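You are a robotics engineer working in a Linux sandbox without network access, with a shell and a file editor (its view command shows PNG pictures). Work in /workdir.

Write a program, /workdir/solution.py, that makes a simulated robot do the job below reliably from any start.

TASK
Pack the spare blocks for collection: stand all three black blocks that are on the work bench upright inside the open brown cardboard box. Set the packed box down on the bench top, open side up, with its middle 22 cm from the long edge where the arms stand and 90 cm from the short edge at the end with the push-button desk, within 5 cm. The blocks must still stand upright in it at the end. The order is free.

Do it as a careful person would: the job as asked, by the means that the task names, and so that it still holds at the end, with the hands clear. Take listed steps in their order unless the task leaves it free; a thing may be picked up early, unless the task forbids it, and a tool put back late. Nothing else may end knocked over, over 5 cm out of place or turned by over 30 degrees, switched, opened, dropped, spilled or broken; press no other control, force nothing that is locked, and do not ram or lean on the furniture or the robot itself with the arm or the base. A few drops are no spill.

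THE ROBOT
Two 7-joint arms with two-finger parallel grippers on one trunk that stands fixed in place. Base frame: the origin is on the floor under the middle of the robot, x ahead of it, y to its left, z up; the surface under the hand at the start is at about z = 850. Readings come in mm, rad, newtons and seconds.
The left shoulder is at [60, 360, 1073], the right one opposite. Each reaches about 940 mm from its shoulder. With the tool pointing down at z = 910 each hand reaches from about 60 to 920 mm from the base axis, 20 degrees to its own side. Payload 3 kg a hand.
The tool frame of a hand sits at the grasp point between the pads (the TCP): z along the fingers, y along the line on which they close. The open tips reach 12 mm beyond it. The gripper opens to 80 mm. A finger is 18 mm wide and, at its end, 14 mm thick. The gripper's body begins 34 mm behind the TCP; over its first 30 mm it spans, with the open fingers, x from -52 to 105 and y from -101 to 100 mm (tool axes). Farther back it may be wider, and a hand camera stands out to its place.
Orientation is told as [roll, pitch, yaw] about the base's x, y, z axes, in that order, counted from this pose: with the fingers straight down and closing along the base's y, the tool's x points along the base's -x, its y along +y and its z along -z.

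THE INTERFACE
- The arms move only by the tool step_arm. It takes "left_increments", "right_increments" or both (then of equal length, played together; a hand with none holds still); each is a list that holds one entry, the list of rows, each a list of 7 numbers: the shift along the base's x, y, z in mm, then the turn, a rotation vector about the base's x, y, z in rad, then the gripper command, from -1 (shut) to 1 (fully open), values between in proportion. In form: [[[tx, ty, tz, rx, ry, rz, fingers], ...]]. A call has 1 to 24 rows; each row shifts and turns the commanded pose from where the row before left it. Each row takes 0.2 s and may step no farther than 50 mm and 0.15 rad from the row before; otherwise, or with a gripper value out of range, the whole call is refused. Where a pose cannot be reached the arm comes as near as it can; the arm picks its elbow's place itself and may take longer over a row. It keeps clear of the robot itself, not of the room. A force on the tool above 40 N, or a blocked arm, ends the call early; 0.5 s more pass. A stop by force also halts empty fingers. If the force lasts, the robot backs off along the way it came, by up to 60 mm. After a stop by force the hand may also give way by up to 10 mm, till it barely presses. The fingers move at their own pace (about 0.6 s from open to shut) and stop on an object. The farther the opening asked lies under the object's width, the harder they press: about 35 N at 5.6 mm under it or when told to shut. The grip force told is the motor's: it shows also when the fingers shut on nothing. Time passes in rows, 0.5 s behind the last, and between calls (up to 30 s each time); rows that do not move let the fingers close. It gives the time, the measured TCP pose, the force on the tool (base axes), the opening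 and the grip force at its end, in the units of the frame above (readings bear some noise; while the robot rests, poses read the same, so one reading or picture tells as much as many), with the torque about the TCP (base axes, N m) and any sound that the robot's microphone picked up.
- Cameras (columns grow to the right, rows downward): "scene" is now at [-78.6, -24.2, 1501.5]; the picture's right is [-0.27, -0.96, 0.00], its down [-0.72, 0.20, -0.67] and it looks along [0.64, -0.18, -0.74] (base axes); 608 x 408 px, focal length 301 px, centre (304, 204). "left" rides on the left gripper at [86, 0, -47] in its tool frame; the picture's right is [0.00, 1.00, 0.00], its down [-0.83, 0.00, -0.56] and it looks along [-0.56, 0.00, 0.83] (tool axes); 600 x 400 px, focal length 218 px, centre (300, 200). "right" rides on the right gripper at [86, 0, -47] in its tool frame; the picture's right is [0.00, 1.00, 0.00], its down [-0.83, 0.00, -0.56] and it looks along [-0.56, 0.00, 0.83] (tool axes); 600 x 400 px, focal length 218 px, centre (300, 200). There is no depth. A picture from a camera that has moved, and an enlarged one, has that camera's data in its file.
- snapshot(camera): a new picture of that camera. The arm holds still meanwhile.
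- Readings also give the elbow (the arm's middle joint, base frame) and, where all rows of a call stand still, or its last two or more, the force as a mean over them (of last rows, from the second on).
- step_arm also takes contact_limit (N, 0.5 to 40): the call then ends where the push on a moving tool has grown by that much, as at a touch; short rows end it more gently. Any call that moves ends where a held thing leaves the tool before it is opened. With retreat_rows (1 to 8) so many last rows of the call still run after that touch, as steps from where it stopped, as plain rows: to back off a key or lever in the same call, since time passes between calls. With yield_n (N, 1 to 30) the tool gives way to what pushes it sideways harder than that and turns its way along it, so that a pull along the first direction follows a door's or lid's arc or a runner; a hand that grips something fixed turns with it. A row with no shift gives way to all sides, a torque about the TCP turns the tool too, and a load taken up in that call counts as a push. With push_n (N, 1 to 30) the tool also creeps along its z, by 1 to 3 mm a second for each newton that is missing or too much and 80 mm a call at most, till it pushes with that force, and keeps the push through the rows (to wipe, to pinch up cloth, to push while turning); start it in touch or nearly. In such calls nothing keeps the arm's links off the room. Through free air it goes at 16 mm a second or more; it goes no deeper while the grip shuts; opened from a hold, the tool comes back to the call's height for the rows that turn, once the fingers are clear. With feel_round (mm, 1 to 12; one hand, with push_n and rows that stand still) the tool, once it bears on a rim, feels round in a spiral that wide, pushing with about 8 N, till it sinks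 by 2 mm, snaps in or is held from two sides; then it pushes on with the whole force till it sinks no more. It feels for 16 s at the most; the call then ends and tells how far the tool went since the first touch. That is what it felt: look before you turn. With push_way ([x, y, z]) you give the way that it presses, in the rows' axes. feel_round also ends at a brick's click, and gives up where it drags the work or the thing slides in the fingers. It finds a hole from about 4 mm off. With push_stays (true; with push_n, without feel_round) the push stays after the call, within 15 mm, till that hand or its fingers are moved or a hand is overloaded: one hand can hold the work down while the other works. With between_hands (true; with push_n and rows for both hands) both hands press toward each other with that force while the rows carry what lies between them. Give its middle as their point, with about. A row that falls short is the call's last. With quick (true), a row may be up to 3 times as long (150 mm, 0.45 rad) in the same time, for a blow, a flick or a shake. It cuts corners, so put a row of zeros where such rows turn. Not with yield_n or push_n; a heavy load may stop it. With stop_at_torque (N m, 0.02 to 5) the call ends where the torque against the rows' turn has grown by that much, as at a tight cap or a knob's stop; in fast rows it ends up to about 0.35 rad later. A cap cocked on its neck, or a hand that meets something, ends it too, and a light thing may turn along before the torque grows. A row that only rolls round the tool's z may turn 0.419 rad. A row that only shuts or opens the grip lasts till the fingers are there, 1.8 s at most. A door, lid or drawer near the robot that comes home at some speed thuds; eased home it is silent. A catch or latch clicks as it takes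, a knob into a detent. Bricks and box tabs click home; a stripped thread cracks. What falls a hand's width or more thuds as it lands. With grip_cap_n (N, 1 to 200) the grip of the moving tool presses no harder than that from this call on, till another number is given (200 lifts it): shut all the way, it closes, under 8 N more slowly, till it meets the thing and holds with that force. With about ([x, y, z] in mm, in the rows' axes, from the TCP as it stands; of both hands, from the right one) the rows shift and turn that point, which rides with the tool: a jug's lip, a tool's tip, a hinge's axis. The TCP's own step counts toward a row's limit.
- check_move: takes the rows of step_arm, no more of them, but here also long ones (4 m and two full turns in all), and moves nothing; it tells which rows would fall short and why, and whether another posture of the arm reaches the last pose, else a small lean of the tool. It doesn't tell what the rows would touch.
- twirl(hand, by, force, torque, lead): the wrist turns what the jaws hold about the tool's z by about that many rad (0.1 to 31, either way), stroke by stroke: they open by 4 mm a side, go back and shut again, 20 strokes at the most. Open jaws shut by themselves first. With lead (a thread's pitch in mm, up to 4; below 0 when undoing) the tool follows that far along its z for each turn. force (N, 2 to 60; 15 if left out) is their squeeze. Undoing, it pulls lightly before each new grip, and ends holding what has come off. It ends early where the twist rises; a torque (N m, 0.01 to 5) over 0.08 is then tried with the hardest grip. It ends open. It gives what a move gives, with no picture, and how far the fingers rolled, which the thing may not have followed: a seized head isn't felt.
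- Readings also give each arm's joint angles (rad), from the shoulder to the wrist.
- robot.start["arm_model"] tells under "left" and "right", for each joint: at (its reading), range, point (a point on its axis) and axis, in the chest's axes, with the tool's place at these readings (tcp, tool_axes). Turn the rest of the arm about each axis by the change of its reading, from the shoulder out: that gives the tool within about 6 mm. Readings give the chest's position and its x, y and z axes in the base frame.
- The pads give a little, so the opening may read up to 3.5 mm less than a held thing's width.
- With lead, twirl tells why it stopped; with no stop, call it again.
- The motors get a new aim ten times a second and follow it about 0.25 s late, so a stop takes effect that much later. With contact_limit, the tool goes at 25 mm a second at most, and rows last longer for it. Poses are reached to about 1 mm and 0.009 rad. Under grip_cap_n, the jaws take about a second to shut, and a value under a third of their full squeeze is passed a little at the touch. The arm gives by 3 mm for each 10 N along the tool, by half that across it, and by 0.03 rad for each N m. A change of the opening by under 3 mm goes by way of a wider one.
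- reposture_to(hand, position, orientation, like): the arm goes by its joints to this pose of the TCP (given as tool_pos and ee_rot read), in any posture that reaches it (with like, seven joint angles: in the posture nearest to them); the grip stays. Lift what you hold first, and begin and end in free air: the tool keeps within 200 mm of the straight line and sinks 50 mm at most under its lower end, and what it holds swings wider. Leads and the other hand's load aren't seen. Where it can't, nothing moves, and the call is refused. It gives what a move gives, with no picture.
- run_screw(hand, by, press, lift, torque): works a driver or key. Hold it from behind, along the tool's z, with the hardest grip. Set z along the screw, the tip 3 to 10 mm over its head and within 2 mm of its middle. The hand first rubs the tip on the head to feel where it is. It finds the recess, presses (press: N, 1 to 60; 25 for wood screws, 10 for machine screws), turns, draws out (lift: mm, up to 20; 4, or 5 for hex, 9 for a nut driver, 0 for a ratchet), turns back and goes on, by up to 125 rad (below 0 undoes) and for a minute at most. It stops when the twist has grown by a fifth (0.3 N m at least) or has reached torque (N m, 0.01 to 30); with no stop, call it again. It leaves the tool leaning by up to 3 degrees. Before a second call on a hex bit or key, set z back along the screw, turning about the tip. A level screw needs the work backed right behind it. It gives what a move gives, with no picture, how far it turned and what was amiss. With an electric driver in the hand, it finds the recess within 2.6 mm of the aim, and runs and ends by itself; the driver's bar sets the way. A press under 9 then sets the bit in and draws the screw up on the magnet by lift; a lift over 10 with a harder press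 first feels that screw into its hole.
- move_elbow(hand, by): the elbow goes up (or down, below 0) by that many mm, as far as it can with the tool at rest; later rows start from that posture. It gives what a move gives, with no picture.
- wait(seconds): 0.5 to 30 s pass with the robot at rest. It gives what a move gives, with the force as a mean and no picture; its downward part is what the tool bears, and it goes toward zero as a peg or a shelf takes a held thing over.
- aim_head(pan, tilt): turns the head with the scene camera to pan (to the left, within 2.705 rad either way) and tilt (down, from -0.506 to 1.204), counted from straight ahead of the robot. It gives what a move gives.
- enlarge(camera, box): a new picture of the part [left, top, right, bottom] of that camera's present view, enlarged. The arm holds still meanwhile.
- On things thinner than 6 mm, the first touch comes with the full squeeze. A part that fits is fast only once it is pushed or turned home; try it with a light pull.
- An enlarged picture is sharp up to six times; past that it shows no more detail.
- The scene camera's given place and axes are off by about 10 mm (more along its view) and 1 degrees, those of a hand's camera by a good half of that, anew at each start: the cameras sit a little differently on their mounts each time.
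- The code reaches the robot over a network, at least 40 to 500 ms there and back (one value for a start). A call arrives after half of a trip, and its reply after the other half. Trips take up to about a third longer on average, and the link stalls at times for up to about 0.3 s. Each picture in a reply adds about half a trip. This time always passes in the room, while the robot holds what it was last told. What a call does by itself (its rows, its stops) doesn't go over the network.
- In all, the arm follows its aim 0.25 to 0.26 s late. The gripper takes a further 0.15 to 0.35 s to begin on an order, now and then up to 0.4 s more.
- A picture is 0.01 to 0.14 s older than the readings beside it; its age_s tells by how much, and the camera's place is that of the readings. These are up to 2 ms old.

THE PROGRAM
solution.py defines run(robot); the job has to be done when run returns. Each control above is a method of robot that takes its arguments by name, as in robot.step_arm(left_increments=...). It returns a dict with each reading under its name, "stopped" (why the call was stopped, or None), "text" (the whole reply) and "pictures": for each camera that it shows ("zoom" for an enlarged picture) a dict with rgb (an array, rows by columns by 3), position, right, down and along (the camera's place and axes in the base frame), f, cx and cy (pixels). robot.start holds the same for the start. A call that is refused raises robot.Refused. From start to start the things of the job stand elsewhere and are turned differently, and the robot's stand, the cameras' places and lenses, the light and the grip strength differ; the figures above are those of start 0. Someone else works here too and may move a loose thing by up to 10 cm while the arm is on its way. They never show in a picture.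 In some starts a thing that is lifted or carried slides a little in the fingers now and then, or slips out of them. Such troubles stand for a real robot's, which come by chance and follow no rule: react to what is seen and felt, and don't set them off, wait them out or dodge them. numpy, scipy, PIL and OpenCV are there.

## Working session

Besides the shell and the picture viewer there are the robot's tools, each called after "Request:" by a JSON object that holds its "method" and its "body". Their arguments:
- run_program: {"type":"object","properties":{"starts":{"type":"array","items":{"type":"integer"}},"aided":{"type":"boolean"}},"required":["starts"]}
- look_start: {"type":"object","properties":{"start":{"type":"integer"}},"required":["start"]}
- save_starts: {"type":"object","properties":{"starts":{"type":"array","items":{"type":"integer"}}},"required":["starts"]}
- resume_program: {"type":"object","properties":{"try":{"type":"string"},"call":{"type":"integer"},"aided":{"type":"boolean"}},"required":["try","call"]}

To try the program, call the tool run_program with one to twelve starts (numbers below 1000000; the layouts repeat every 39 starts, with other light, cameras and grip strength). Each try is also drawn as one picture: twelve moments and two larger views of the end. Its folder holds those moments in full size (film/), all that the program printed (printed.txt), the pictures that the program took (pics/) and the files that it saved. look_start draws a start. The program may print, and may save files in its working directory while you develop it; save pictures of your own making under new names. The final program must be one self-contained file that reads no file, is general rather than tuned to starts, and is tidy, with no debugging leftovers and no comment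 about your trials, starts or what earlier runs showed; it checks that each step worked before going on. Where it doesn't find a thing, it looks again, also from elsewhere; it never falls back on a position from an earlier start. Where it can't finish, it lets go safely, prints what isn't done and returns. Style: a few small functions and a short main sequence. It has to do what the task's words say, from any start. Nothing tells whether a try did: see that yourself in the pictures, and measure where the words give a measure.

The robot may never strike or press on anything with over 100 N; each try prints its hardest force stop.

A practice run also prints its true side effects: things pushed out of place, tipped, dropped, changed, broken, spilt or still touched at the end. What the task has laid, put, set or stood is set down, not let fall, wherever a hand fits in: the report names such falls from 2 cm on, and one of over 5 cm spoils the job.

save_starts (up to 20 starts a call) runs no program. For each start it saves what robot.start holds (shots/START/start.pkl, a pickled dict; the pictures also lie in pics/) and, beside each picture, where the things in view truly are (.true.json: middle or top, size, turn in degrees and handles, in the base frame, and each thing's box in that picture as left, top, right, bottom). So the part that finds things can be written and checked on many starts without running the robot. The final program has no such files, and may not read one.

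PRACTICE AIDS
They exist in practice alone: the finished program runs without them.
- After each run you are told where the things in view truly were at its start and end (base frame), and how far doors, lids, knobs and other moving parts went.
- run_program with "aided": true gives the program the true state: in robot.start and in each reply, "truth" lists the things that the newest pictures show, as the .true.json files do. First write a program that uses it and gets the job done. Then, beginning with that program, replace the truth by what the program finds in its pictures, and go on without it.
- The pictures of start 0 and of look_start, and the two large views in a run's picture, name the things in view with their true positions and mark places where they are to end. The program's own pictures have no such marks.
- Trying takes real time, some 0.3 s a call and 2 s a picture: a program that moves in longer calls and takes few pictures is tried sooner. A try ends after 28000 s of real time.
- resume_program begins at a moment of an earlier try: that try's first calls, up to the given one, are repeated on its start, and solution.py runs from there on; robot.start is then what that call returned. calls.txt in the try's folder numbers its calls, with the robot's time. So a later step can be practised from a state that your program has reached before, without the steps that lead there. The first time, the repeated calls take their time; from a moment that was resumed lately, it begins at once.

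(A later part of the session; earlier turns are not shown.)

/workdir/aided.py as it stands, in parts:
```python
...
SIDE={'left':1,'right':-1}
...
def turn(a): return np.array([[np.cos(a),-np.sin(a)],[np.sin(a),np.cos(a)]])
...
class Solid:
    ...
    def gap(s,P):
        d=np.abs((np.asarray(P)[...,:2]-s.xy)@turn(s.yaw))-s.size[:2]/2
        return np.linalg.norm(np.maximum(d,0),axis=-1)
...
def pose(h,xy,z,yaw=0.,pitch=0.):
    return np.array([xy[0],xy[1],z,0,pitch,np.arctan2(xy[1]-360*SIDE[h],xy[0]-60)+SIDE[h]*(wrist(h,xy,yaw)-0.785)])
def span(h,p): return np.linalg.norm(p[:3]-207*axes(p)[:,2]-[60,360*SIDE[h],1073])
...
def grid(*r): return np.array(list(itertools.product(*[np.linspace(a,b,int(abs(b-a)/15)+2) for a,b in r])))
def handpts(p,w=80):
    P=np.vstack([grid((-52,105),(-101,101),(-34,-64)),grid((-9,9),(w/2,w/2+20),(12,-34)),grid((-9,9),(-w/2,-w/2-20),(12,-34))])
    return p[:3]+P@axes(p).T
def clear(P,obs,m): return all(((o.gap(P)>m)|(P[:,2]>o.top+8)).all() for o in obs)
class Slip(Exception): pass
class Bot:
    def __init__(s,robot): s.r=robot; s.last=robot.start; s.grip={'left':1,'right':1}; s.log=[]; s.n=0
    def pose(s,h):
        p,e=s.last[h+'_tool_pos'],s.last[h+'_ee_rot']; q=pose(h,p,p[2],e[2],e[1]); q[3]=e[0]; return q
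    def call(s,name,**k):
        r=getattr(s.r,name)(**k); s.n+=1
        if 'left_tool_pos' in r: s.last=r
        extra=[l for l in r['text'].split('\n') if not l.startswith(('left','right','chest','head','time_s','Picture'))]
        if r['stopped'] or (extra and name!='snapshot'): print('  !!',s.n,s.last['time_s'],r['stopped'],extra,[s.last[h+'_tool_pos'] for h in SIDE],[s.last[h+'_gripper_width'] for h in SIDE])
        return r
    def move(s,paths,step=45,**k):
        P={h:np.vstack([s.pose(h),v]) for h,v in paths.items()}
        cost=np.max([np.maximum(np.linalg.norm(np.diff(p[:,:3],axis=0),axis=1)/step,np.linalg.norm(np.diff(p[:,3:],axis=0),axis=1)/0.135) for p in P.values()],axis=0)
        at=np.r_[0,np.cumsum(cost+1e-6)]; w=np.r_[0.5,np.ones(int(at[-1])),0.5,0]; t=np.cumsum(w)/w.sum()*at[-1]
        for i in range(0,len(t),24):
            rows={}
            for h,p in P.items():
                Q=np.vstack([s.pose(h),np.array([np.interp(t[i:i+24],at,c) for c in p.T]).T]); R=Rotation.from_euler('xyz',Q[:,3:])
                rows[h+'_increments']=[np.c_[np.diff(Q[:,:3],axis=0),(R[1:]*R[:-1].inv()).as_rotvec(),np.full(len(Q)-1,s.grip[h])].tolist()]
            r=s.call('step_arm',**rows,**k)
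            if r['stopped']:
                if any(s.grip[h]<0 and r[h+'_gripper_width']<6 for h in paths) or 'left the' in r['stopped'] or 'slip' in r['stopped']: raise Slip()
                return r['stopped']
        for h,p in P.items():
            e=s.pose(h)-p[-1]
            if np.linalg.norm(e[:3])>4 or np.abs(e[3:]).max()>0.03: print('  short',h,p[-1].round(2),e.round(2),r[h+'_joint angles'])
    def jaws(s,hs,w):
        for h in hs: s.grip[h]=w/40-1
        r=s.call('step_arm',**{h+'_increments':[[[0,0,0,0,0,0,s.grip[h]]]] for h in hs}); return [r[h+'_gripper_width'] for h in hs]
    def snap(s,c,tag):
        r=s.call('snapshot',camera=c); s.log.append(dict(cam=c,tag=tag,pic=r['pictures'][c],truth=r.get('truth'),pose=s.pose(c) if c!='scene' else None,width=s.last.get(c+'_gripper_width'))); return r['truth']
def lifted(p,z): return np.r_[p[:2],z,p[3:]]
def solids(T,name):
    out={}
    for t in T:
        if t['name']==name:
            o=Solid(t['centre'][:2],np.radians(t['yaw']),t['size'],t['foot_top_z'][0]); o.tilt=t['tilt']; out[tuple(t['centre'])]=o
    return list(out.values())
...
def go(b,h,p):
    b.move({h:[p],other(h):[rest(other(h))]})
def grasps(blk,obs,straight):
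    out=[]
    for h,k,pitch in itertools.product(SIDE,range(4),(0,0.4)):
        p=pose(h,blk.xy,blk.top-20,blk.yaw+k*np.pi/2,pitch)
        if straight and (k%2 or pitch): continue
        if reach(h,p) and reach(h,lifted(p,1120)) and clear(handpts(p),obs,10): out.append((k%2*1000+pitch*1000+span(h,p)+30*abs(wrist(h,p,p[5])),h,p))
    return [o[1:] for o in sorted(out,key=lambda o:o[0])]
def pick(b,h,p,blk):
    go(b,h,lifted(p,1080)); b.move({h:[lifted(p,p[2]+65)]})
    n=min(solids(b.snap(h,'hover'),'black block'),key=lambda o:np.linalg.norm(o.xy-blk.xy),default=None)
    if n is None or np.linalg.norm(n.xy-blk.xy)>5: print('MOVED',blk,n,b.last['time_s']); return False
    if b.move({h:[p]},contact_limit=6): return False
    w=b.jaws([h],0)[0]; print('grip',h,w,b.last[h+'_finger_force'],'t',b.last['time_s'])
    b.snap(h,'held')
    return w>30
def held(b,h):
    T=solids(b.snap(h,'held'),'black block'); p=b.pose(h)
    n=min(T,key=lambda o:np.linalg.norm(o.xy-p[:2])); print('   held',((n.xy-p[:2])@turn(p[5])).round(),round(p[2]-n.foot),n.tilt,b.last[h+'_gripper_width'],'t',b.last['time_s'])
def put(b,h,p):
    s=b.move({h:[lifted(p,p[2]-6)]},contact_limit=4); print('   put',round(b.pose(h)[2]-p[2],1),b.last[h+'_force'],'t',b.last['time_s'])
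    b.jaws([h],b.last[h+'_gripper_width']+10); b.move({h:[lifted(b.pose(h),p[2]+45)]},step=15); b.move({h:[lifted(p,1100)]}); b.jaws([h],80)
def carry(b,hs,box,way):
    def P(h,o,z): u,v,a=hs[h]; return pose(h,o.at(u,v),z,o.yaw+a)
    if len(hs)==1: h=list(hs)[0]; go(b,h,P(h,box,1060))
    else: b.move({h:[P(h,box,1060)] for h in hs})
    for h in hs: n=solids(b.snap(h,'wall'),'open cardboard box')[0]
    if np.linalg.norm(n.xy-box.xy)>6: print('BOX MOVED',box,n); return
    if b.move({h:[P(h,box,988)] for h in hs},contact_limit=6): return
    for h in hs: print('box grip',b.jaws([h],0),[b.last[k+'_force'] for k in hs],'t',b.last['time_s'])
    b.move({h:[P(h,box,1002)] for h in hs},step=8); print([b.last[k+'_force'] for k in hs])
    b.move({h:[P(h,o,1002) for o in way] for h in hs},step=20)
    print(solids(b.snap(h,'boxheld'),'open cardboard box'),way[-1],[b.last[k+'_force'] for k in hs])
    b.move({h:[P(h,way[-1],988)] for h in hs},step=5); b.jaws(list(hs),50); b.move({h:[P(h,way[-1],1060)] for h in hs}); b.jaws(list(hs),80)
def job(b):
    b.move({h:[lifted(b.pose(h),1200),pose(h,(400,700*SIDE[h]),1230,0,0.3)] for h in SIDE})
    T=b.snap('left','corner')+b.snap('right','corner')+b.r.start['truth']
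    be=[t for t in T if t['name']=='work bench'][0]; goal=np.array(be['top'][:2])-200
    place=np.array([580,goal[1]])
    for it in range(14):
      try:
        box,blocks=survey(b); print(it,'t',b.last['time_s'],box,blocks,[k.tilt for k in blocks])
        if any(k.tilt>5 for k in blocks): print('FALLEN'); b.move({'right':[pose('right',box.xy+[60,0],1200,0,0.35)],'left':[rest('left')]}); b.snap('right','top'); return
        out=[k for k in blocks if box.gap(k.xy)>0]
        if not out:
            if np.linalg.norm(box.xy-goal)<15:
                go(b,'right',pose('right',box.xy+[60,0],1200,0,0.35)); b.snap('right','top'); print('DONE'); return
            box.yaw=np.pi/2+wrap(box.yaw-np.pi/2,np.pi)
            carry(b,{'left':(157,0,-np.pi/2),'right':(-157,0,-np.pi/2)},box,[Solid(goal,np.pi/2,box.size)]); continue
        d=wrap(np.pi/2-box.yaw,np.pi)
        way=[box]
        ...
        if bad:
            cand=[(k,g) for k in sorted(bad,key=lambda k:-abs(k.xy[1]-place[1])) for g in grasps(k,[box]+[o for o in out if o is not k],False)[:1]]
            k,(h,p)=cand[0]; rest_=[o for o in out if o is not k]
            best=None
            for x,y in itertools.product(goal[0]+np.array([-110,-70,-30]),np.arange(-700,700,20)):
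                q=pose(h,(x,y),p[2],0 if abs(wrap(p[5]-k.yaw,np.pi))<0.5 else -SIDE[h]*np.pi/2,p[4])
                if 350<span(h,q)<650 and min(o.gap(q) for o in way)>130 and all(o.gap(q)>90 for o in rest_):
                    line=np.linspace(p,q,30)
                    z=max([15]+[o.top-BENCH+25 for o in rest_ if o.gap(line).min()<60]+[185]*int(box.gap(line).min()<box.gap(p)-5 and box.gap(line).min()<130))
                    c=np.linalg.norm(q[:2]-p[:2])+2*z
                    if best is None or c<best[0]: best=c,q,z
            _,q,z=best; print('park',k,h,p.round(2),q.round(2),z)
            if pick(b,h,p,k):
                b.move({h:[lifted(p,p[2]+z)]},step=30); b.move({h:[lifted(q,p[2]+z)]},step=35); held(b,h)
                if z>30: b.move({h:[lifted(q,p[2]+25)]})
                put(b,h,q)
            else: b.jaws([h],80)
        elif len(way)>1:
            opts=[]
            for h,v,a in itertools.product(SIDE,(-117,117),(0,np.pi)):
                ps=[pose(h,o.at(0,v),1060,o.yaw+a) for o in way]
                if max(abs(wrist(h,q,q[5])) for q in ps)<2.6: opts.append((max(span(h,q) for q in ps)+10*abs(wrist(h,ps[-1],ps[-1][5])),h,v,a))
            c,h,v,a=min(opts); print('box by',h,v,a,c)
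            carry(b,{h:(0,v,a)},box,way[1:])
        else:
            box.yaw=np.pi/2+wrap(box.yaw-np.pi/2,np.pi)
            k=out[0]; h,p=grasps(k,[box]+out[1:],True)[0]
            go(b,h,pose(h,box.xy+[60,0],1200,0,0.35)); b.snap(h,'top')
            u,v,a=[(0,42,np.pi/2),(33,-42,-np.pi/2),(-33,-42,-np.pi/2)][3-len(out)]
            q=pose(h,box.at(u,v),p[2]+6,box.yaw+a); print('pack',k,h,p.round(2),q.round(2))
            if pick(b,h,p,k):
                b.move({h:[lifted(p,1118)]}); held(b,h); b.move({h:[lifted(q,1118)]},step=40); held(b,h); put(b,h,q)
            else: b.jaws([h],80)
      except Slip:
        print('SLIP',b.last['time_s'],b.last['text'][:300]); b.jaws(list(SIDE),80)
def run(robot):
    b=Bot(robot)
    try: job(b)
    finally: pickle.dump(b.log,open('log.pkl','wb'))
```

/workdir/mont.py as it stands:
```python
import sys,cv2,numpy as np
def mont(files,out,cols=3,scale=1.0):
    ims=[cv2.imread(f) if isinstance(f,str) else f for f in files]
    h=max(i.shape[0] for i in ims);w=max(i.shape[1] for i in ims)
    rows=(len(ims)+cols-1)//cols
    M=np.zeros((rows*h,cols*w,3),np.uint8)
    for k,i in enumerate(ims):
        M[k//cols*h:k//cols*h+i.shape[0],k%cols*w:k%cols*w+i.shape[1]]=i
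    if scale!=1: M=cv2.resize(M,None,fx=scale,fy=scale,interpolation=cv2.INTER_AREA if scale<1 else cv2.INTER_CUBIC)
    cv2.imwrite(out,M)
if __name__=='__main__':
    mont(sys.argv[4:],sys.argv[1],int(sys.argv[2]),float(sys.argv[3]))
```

```bash
cd /workdir; grep -v '!!' runs/005_start1/printed.txt | cut -c1-220 | head -40; tail -22 runs/005_start1/calls.txt | tr '\n' ';'; python3 - <<'E'
import pickle
L=pickle.load(open('runs/005_start1/log.pkl','rb'))
for l in L[-9:]: print(l['cam'],l['tag'],l['pose'].round(3),[(t['centre'],t['tilt'],t['foot_top_z']) for t in l['truth'] if t['name']=='open cardboard box'])
E
```

```text
0 t 7.8 <[732. -56.] 59 [348. 267. 160.]> [<[379.  75.] 0 [72. 36. 96.]>, <[282.  -3.] -37 [72. 36. 96.]>, <[ 456. -157.] 177 [72. 36. 96.]>] [0, 0, 0]
park <[ 456. -157.] 177 [72. 36. 96.]> right [ 4.56e+02 -1.57e+02  9.26e+02  0.00e+00  0.00e+00 -5.00e-02] [ 430. -420.  926.    0.    0.    0.] 15
grip right 36.1 21.5 t 17.2
   held [-4.  5.] 91 9 37.3 t 21.3
   put 14.8 [-0.6, 1.5, -0.2] t 22.4
1 t 30.5 <[732. -56.] 59 [348. 267. 160.]> [<[379.  75.] 0 [72. 36. 96.]>, <[282.  -3.] -37 [72. 36. 96.]>, <[ 426. -411.] -180 [72. 36. 96.]>] [0, 0, 0]
box by left 117 3.141592653589793 701.398930901921
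box grip [11.8] [[0.9, -0.1, 1.1]] t 40.6
[[0.2, -0.7, -2.4]]
[<[582. -99.] 90 [348. 267. 160.]>] <[ 580. -100.] 90 [348. 267. 160.]> [[-0.4, -0.8, -3.5]]
2 t 55.1 <[583. -96.] 90 [348. 267. 160.]> [<[379.  75.] 0 [72. 36. 96.]>, <[282.  -3.] -37 [72. 36. 96.]>, <[ 426. -411.] -180 [72. 36. 96.]>] [0, 0, 0]
  short left [ 6.43e+02 -9.60e+01  1.20e+03  0.00e+00  3.50e-01  0.00e+00] [-54.5   54.8    9.1   -0.    -0.06  -0.  ] [0.44, 0.771, 0.408, 0.56, -0.089, 2.061, 0.733]
  short right [ 330. -500. 1250.    0.    0.    0.] [ 0.8 35.1 -0.5  0.   0.   0. ] [-0.309, -0.824, -0.037, 2.327, -0.026, 1.637, -0.337]
pack <[379.  75.] 0 [72. 36. 96.]> left [379.  75. 926.   0.   0.  -0.] [541.   -96.   932.     0.     0.    -3.14]
  short left [ 379.   75. 1080.    0.    0.   -0.] [ 3.1  1.3 -2.5  0.   0.   0. ] [0.229, -0.403, 0.457, 2.431, 0.197, 1.086, 0.56]
grip left 36.1 21.2 t 68.5
   held [ 1. -0.] 76 0 36.1 t 70.7
   held [2. 0.] 77 0 36.1 t 77.3
   put 0.8 [-0.8, 0.3, -3.1] t 85.9
3 t 98.4 <[583. -96.] 90 [348. 267. 160.]> [<[540. -95.] 180 [72. 36. 96.]>, <[282.  -3.] -37 [72. 36. 96.]>, <[ 426. -411.] -180 [72. 36. 96.]>] [0, 0, 0]
pack <[282.  -3.] -37 [72. 36. 96.]> right [282.   -3.  926.    0.    0.    2.5] [625. -63. 932.   0.   0.   0.]
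grip right 35.8 21.5 t 113.0
   held [-1. -0.] 77 0 35.8 t 115.2
   held [-0.  1.] 77 0 35.8 t 120.2
   put 1.2 [0.1, 0.1, -1.7] t 128.7
4 t 137.5 <[583. -96.] 90 [348. 267. 160.]> [<[540. -95.] 180 [72. 36. 96.]>, <[626. -62.] 180 [72. 36. 96.]>, <[ 426. -411.] -180 [72. 36. 96.]>] [0, 0, 0]
pack <[ 426. -411.] -180 [72. 36. 96.]> right [ 426. -411.  926.    0.    0.   -0.] [ 625. -129.  932.    0.    0.    0.]
grip right 35.9 21.7 t 150.2
   held [-3.  0.] 77 0 35.9 t 152.4
   held [-2.  1.] 77 0 35.9 t 155.5
   put 1.1 [0.0, 0.2, -3.1] t 164.1
5 t 172.8 <[583. -96.] 90 [348. 267. 160.]> [<[540. -95.] 180 [72. 36. 96.]>, <[626. -62.] 180 [72. 36. 96.]>, <[ 623. -129.] -180 [72. 36. 96.]>] [0, 0, 0]
box grip [14.2] [[-0.4, -1.8, -0.3], [-0.2, 0.4, -0.2]] t 181.9
box grip [12.7] [[-0.4, -0.7, 0.0], [0.2, -2.3, 0.2]] t 183.6
[[-0.5, 3.6, -7.0], [0.2, -3.9, -5.1]]
[<[ 464. -101.] 89 [348. 267. 160.]>] <[ 460. -100.] 90 [348. 267. 160.]> [[-2.4, 4.6, -1.6], [1.5, -3.6, -6.1]]
  short left [460.  57. 988.   0.   0.   0.] [-2.00e-01 -3.50e+00  1.51e+01 -0.00e+00 -1.00e-02 -1.00e-02] [-0.047, -0.063, 0.696, 2.316, 0.049, 0.866, 0.609]
  short right [ 460. -257.  988.    0.    0.    0.] [ 0.4  -3.5   3.6   0.   -0.   -0.01] [-0.328, -0.349, 0.579, 2.609, 0.253, 0.84, 0.065]
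  short left [ 460.   57. 1060.    0.    0.    0.] [ 7.00e-01  1.90e+00 -1.31e+01 -1.00e-02  0.00e+00  2.00e-02] [-0.042, -0.141, 0.667, 2.262, 0.115, 0.993, 0.583]
  short right [ 460. -257. 1060.    0.    0.    0.] [-1.8   5.1  -5.1   0.01  0.01  0.02] [-0.29, -0.449, 0.52, 2.513, 0.267, 1.045, 0.028]
96 169.9 s step_arm;97 172.8 s step_arm;98 172.9 s snapshot;99 173.1 s snapshot;100 176.0 s step_arm;101 176.1 s snapshot;102 176.3 s snapshot;103 180.1 s step_arm;104 181.9 s step_arm;105 183.6 s step_arm;106 185.0 s step_arm;107 187.4 s step_arm;108 187.5 s snapshot;109 189.4 s step_arm;110 191.5 s step_arm;111 192.9 s step_arm;112 194.3 s step_arm;113 197.0 s step_arm;114 197.1 s snapshot;115 197.3 s snapshot;116 199.5 s step_arm;117 199.7 s snapshot;right held [ 6.2790e+02 -1.2760e+02  1.1173e+03  2.0000e-03  0.0000e+00  4.0000e-03] [([583.0, -96.0, 930.0], 0, [850.0, 1010.0])]
left over [ 3.3050e+02  2.3940e+02  1.2501e+03  4.0000e-03 -2.0000e-03  2.0000e-03] [([583.0, -96.0, 930.0], 0, [850.0, 1010.0])]
right over [ 3.278e+02 -2.379e+02  1.251e+03 -3.000e-03 -2.000e-03 -5.000e-03] [([583.0, -96.0, 930.0], 0, [850.0, 1010.0])]
left wall [ 5.8430e+02  6.2400e+01  1.0591e+03 -2.0000e-03  7.0000e-03  2.0000e-03] [([583.0, -96.0, 930.0], 0, [850.0, 1010.0])]
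right wall [ 5.8390e+02 -2.5280e+02  1.0614e+03 -3.0000e-03  2.0000e-03  4.0000e-03] [([583.0, -96.0, 930.0], 0, [850.0, 1010.0])]
right boxheld [ 4.6070e+02 -2.5790e+02  1.0037e+03 -9.0000e-03 -4.0000e-03 -9.0000e-03] [([464.0, -101.0, 937.0], 3, [849.0, 1024.0])]
left over [ 3.2910e+02  2.4050e+02  1.2497e+03 -5.0000e-03  0.0000e+00 -2.0000e-03] [([465.0, -102.0, 930.0], 0, [850.0, 1010.0])]
right over [ 3.3090e+02 -2.3940e+02  1.2513e+03  3.0000e-03  2.0000e-03  4.0000e-03] [([465.0, -102.0, 930.0], 0, [850.0, 1010.0])]
right top [ 5.2350e+02 -1.0270e+02  1.1994e+03 -3.0000e-03  3.4600e-01 -3.0000e-03] [([465.0, -102.0, 930.0], 0, [850.0, 1010.0])]
```

View /workdir/runs/005_start1/film.png

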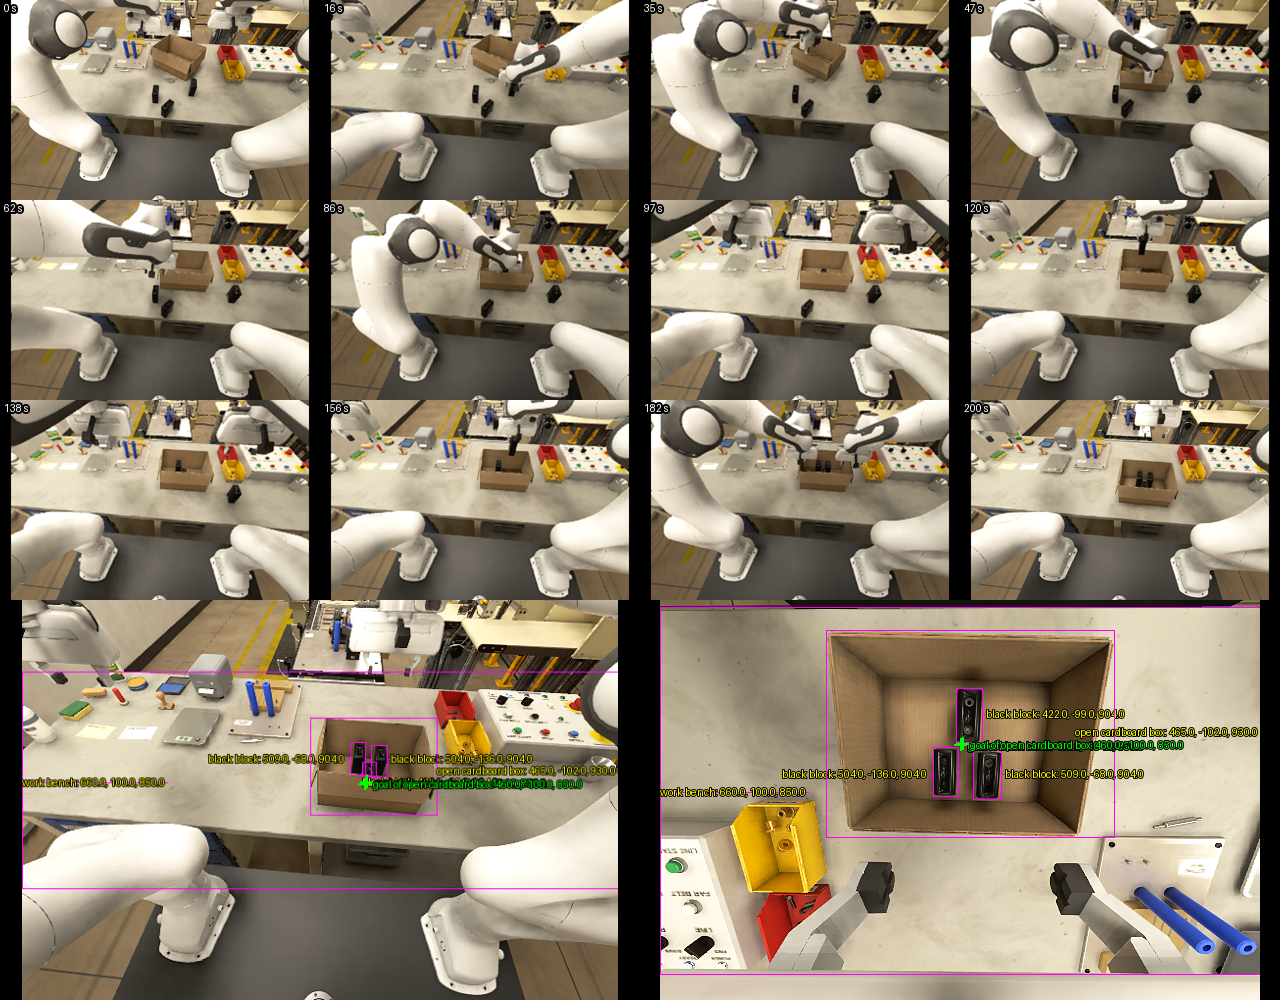

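```bash
cd /workdir; python3 - <<'E'
s=open('aided.py').read()
s=s[:s.index('def run(robot)')]+'''
def show(b,t): print(t,b.last['time_s'],[(b.last[h+'_tool_pos'],b.last[h+'_force'],b.last[h+'_gripper_width']) for h in SIDE])
def run(robot):
    b=Bot(robot); b.grip={'left':-1,'right':-1}; show(b,'start')
    for i in range(4):
        b.move({h:[lifted(b.pose(h),b.pose(h)[2]-4)] for h in SIDE},step=5); show(b,'down')
    print(solids(b.snap('right','x'),'open cardboard box'))
    b.jaws(list(SIDE),50); show(b,'open')
    b.call('wait',seconds=1); show(b,'wait')
    r=b.r.check_move(left_increments=[[[0,0,100,0,0,0,1],[400,-300,0,0,0,0,1]]]); print(r)
    b.move({h:[lifted(b.pose(h),1100)] for h in SIDE}); show(b,'up')
    b.move({'right':[pose('right',(450,-250),1150,np.pi/2,-0.9)],'left':[pose('left',(450,50),1130,0,0)]}); b.snap('right','g')
    b.call('enlarge',camera='right',box=[150,180,450,380])
    b.move({'left':[pose('left',(450,50),1130,-np.pi/2,0)]}); b.call('enlarge',camera='right',box=[150,180,450,380])
    b.move({'left':[pose('left',(450,50),1200,-np.pi/2,-0.9)]}); b.call('enlarge',camera='right',box=[150,120,450,320])
'''
open('solution.py','w').write(s)
E
```

```text
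(no output)
```

Request:
{"method": "resume_program", "body": {"try": "runs/005_start1", "call": 107, "aided": true}}

```text
start 1: the program ran to its end; ended at 208 s after 16 calls; force stops 0; side effects: block tipped; picture: runs/006_start1/film.png
truly, at the start (base frame, mm): black block middle [379.0, 75.0, 898.0], turned 0.0 degrees; ship carton top [729.0, -56.0, 856.0], turned 59.0 degrees; black block middle [282.0, -3.0, 898.0], turned -37.0 degrees; black block middle [456.0, -157.0, 898.0], turned 177.0 degrees; open cardboard box middle [732.0, -56.0, 930.0], turned 59.0 degrees; work bench top [660.0, 100.0, 850.0], turned -90.0 degrees; plug gauge middle [619.0, 335.0, 856.0], turned -78.0 degrees; pivot bush middle [672.0, -435.0, 864.0], turned -131.0 degrees; pivot bush middle [602.0, -442.0, 863.0], turned -90.0 degrees; parts bin middle [660.0, -470.0, 885.0], turned -90.0 degrees; pivot bush middle [628.0, -458.0, 863.0], turned -50.0 degrees; pivot bush middle [598.0, -472.0, 863.0], turned -70.0 degrees; pivot bush middle [674.0, -490.0, 864.0], turned 34.0 degrees; pivot bush middle [627.0, -503.0, 864.0], turned -76.0 degrees; cap screw middle [797.0, -453.0, 859.0], turned 8.0 degrees; cap screw middle [821.0, -458.0, 859.0], turned 20.0 degrees
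truly, at the end (base frame, mm): black block middle [417.0, -96.0, 904.0], turned 179.0 degrees; black block middle [506.0, -64.0, 904.0], turned 179.0 degrees; black block middle [432.0, -442.0, 868.0], turned -180.0 degrees; open cardboard box middle [461.0, -97.0, 930.0], turned 90.0 degrees; work bench top [660.0, 100.0, 850.0], turned -90.0 degrees; pivot bush middle [628.0, -458.0, 863.0], turned -50.0 degrees; parts bin middle [660.0, -470.0, 885.0], turned -90.0 degrees; pivot bush middle [627.0, -503.0, 864.0], turned -76.0 degrees; pivot bush middle [674.0, -490.0, 864.0], turned 34.0 degrees
truly, parts that move: stop button slides from 0 (shut) to 4 (open) mm: -0 at the start, -0 to -0 on the way, -0 at the end; line start button slides from 0 (shut) to 4 (open) mm: -0 at the start, -0 to -0 on the way, -0 at the end; reset button slides from 0 (shut) to 4 (open) mm: -0 at the start, -0 to -0 on the way, -0 at the end; emergency stop button slides from 0 (shut) to 7 (open) mm: 0 at the start, 0 to 0 on the way, 0 at the end; far belt button slides from 0 (shut) to 4 (open) mm: -0 at the start, -0 to -0 on the way, -0 at the end
hes the last pose from here)', 'truth': [{'name': 'black block', 'centre': [417.0, -96.0, 904.0], 'size': [72.0, 36.0, 96.0], 'yaw': 179.0, 'tilt': 0, 'foot_top_z': [856.0, 952.0]}, {'name': 'ship carton', 'top': [458.0, -99.0, 856.0], 'size': [301.0, 221.0], 'yaw': 90.0}, {'name': 'black block', 'centre': [506.0, -64.0, 904.0], 'size': [72.0, 36.0, 96.0], 'yaw': 179.0, 'tilt': 0, 'foot_top_z': [856.0, 952.0]}, {'name': 'black block', 'centre': [432.0, -442.0, 868.0], 'size': [72.0, 36.0, 96.0], 'yaw': -180.0, 'tilt': 90, 'foot_top_z': [850.0, 886.0]}, {'name': 'open cardboard box', 'centre': [461.0, -97.0, 930.0], 'size': [348.0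, 267.0, 160.0], 'yaw': 90.0, 'tilt': 0, 'foot_top_z': [850.0, 1010.0]}, {'name': 'work bench', 'top': [660.0, 100.0, 850.0], 'size': [2080.0, 800.0], 'yaw': -90.0}, {'name': 'pivot bush', 'centre': [602.0, -442.0, 863.0], 'size': [27.0, 27.0, 20.0], 'yaw': -90.0, 'tilt': 0, 'foot_top_z': [853.0, 873.0]}, {'name': 'pivot bush', 'centre': [598.0, -472.0, 863.0], 'size': [27.0, 27.0, 20.0], 'yaw': -70.0, 'tilt': 0, 'foot_top_z': [853.0, 873.0]}, {'name': 'pivot bush', 'centre': [628.0, -458.0, 863.0], 'size': [27.0, 27.0, 20.0], 'yaw': -50.0, 'tilt': 0, 'foot_top_z': [853.0, 873.0]}, {'name': 'parts bin', 'centre': [660.0, -470.0, 885.0], 'size': [110.0, 170.0, 70.0], 'yaw': -90.0, 'tilt': 0, 'foot_top_z': [850.0, 920.0]}, {'name': 'pivot bush', 'centre': [627.0, -503.0, 864.0], 'size': [27.0, 27.0, 20.0], 'yaw': -76.0, 'tilt': 104, 'foot_top_z': [844.0, 883.0]}, {'name': 'pivot bush', 'centre': [674.0, -490.0, 864.0], 'size': [27.0, 27.0, 20.0], 'yaw': 34.0, 'tilt': 104, 'foot_top_z': [844.0, 883.0]}, {'name': 'plug gauge', 'centre': [619.0, 335.0, 856.0], 'size': [94.0, 12.0, 12.0], 'yaw': -78.0, 'tilt': 0, 'foot_top_z': [850.0, 862.0]}, {'name': 'line start button', 'centre': [675.0, -625.0, 943.0], 'handles': [[675.0, -625.0, 947.0]], 'moves': 'slides', 'axis': [0.0, 0.0, -1.0], 'now': -0.0, 'shut_open': [0.0, 4.0]}], 'pictures': {}}
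up 198.0 [([458.6, 55.4, 1100.4], [0.5, -0.2, -0.1], 50.1), ([461.5, -256.5, 1102.0], [0.6, -0.9, -0.4], 49.6)]
  !! 11 201.8 None ['2.00 times; it has an f, cx and cy of its own'] [[451.0, 49.9, 1129.1], [451.3, -249.2, 1148.5]] [50.1, 49.6]
  !! 13 205.6 None ['2.00 times; it has an f, cx and cy of its own'] [[450.1, 49.5, 1130.0], [451.2, -249.4, 1148.6]] [50.1, 49.6]
  !! 15 208.2 None ['2.00 times; it has an f, cx and cy of its own'] [[449.9, 50.4, 1200.3], [451.2, -249.4, 1148.6]] [50.1, 49.6]
```

```bash
cd /workdir; cut -c1-700 runs/006_start1/printed.txt | head -12; python3 mont.py v/m.png 3 1 runs/006_start1/pics/*zoom.png
```

```text
start 188.4 [([460.0, 57.1, 1003.5], [-0.3, 4.9, -3.8], 10.6), ([462.0, -257.6, 996.0], [0.3, -5.7, -5.5], 14.7)]
  short left [ 4.600e+02  5.710e+01  9.995e+02 -1.000e-02 -1.000e-02 -1.000e-02] [-0.4 -0.8  4.   0.   0.   0. ] [-0.012, -0.072, 0.656, 2.327, 0.063, 0.864, 0.597]
down 189.6 [([459.6, 56.3, 1003.5], [-0.3, 3.5, 4.7], 10.6), ([462.6, -258.5, 992.6], [0.6, -5.6, -4.2], 14.2)]
down 190.8 [([459.6, 55.5, 1003.4], [-2.1, 3.1, 13.8], 10.6), ([462.3, -259.4, 990.3], [2.2, -8.9, -0.7], 13.8)]
down 192.0 [([459.5, 54.8, 1003.2], [-2.4, 3.7, 20.3], 11.0), ([462.0, -260.0, 987.0], [1.2, -11.7, 0.5], 13.8)]
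down 193.2 [([459.8, 54.3, 1003.1], [-4.5, 4.7, 28.1], 11.2), ([462.7, -260.3, 983.5], [0.5, -16.4, 2.8], 13.7)]
[<[ 462. -101.] 89 [348. 267. 160.]>]
open 194.7 [([459.9, 55.3, 990.2], [0.3, 0.5, -0.1], 50.1), ([462.3, -255.3, 980.1], [0.5, 0.3, 0.0], 49.6)]
wait 196.3 [([459.8, 55.2, 990.1], [0.8, 0.6, 1.0], 50.1), ([462.3, -255.5, 980.1], [0.1, 0.2, -0.6], 49.6)]
{'stopped': None, 'text': 'left hand would fall short: row 2 (row 2: the arm is stretched; short by 228.0 mm and 0.0 rad; no clear posture reaches the last pose from here)', 'left hand would fall short': 'row 2 (row 2: the arm is stretched; short by 228.0 mm and 0.0 rad; no clear posture reaches the last pose from here)', 'truth': [{'name': 'black block', 'centre': [417.0, -96.0, 904.0], 'size': [72.0, 36.0, 96.0], 'yaw': 179.0, 'tilt': 0, 'foot_top_z': [856.0, 952.0]}, {'name': 'ship carton', 'top': [458.0, -99.0, 856.0], 'size': [301.0, 221.0], 'yaw': 90.0}, {'name': 'black block', 'centre': [506.0, -64.0, 904.0], 'size': [72.0, 36.0, 96.0], 'yaw': 179.0, 'tilt': 0, 'foot_top_z': [856.0, 9
up 198.0 [([458.6, 55.4, 1100.4], [0.5, -0.2, -0.1], 50.1), ([461.5, -256.5, 1102.0], [0.6, -0.9, -0.4], 49.6)]
  !! 11 201.8 None ['2.00 times; it has an f, cx and cy of its own'] [[451.0, 49.9, 1129.1], [451.3, -249.2, 1148.5]] [50.1, 49.6]
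```

View /workdir/v/m.png

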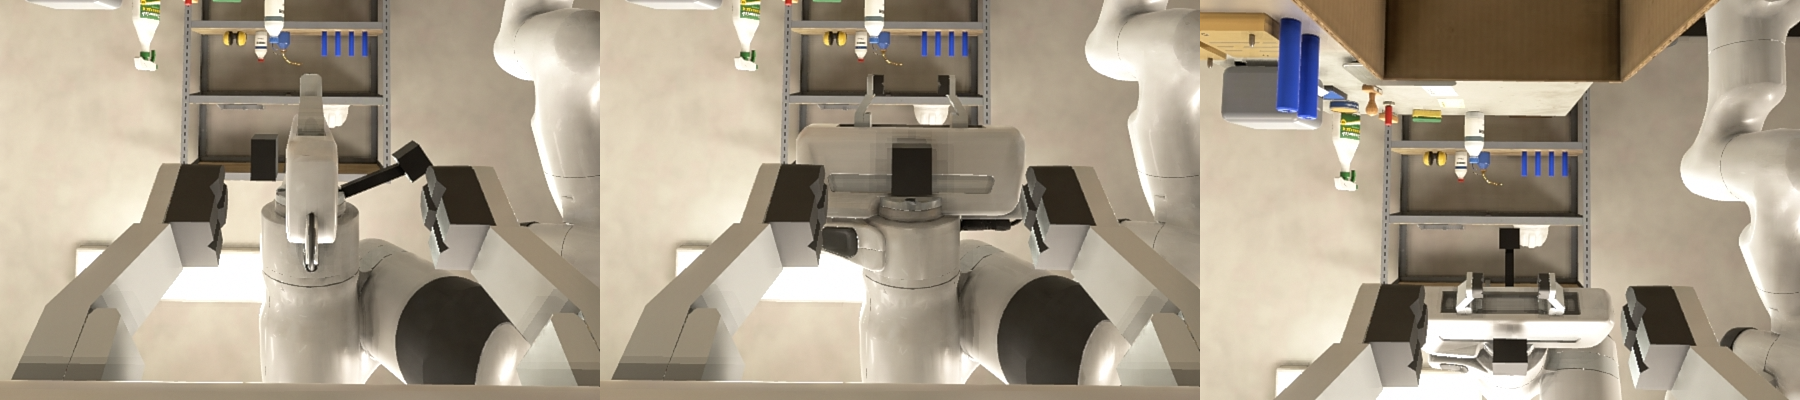

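```bash
cd /workdir; python3 - <<'E'
s=open('aided.py').read()
s=s.replace("""    P=np.vstack([grid((-52,105),(-101,101),(-34,-64)),""","""    P=np.vstack([grid((-30,30),(-101,101),(-34,-100)),grid((-52,105),(-22,22),(-34,-80)),""")
s=s.replace("s.log=[]; s.n=0","s.log=[]; s.n=0; s.aim={h:s.pose(h) for h in SIDE}; s.hold=None")
s=s.replace("""        extra=[l""","""        if s.hold and name=='step_arm':
            h=s.hold; p=s.pose(h); T=solids(r['truth'],'black block')
            if T:
                n=min(T,key=lambda o:np.linalg.norm(o.xy-p[:2])); v=np.r_[((n.xy-p[:2])@turn(p[5])).round(),round(p[2]-n.foot),n.tilt]
                if s.v is not None and np.abs(v-s.v).max()>2.5: print('   SLIDE',s.v,'->',v,'dt',round(r['time_s']-s.t0,1),'z',round(p[2]),'w',r[h+'_gripper_width'],'F',r[h+'_force'])
                s.v=v
        if r['stopped'] and 'as much as was asked' in r['stopped']: return r
        extra=[l""")
s=s.replace("P={h:np.vstack([s.pose(h),v])","P={h:np.vstack([s.aim[h],v])")
s=s.replace("Q=np.vstack([s.pose(h),np.array([np.interp(t[i:i+24],at,c) for c in p.T]).T]);","Q=np.vstack([s.aim[h],np.array([np.interp(t[i:i+24],at,c) for c in p.T]).T]); s.aim[h]=Q[-1];")
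s=s.replace("""            if r['stopped']:
""","""            if r['stopped']:
                for h in P: s.aim[h]=s.pose(h)
""")
s=s.replace("np.linalg.norm(e[:3])>4","np.linalg.norm(e[:3])>6")
s=s.replace("(0,0.4))","(0,0.4,-0.4))").replace("pitch*1000","abs(pitch)*1000")
s=s.replace("""    b.snap(h,'held')
    return w>30""","""    b.snap(h,'held'); b.hold=h; b.v=None; b.t0=b.last['time_s']; b.call('step_arm',**{h+'_increments':[[[0,0,0,0,0,0,-1]]]})
    return w>30""")
s=s.replace("""n.tilt,b.last[h+'_gripper_width'],'t',b.last['time_s'])
""","""n.tilt,b.last[h+'_gripper_width'],'t',b.last['time_s']) if 0 else None
""")
s=s.replace("""b.last[h+'_force'],'t',b.last['time_s'])
    b.jaws([h],b.last""","""b.last[h+'_force'],'t',b.last['time_s']); b.hold=None
    b.jaws([h],b.last""")
s=s.replace("z=max([15]+","z=max([45]+").replace("if z>30: b.move({h:[lifted(q,p[2]+25)]})","if z>50: b.move({h:[lifted(q,p[2]+45)]})")
s=s.replace("b.move({h:[P(h,way[-1],988)] for h in hs},step=5);","b.move({h:[P(h,way[-1],984)] for h in hs},contact_limit=5); print('box down',[(b.pose(h)[2],b.last[h+'_force'],b.last[h+'_gripper_width']) for h in hs]);")
s=s.replace("P(h,box,1002)","P(h,box,1012)").replace("P(h,o,1002)","P(h,o,1012)").replace("P(h,box,988)","P(h,box,984)").replace("P(h,way[-1],984)","P(h,way[-1],980)")
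s=s.replace("print([b.last[k+'_force'] for k in hs])","print('box up',[(b.last[k+'_force'][2],b.last[k+'_gripper_width']) for k in hs])")
s=s.replace("print(solids(b.snap(h,'boxheld'),'open cardboard box'),way[-1],[b.last[k+'_force'] for k in hs])","n=solids(b.snap(h,'boxheld'),'open cardboard box')[0]; print('box there',n.foot,n.tilt,[(b.last[k+'_force'][2],b.last[k+'_gripper_width']) for k in hs])")
s=s.replace("go(b,h,pose(h,box.xy+[60,0],1200,0,0.35)); b.snap(h,'top')","t=min(SIDE,key=lambda t:span(t,pose(t,box.xy,1170,0,0.2))); go(b,t,pose(t,box.xy+[10,0],1170,0,0.2)); b.snap(t,'top')")
s=s.replace("print('SLIP',b.last['time_s'],b.last['text'][:300]);","print('SLIP',b.last['time_s']); b.hold=None;")
s=s.replace("print('park',k,h,p.round(2),q.round(2),z)","print('park',k,h,z)").replace("print('pack',k,h,p.round(2),q.round(2))","print('pack',k,h)")
s=s.replace("print(it,'t',b.last['time_s'],box,blocks,[k.tilt for k in blocks])","None")
s=s.replace("print('FALLEN');","print('FALLEN',box,blocks,[(k.tilt,k.foot) for k in blocks]);")
s=s.replace("def run(robot):\n    b=Bot(robot)","def run(robot):\n    np.set_printoptions(suppress=True); b=Bot(robot)")
s=s.replace("    finally: pickle","    finally: print(' '*1500); pickle")
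s=s.replace("((o.gap(P)>m)|(P[:,2]>o.top+8)).all()","((o.gap(P)+(o.size[0]>300)*np.clip(0.15*(P[:,2]-910),0,12)>m)|(P[:,2]>o.top+8)).all()")
open('aided.py','w').write(s)
E
cp aided.py solution.py
```

```text
(no output)
```

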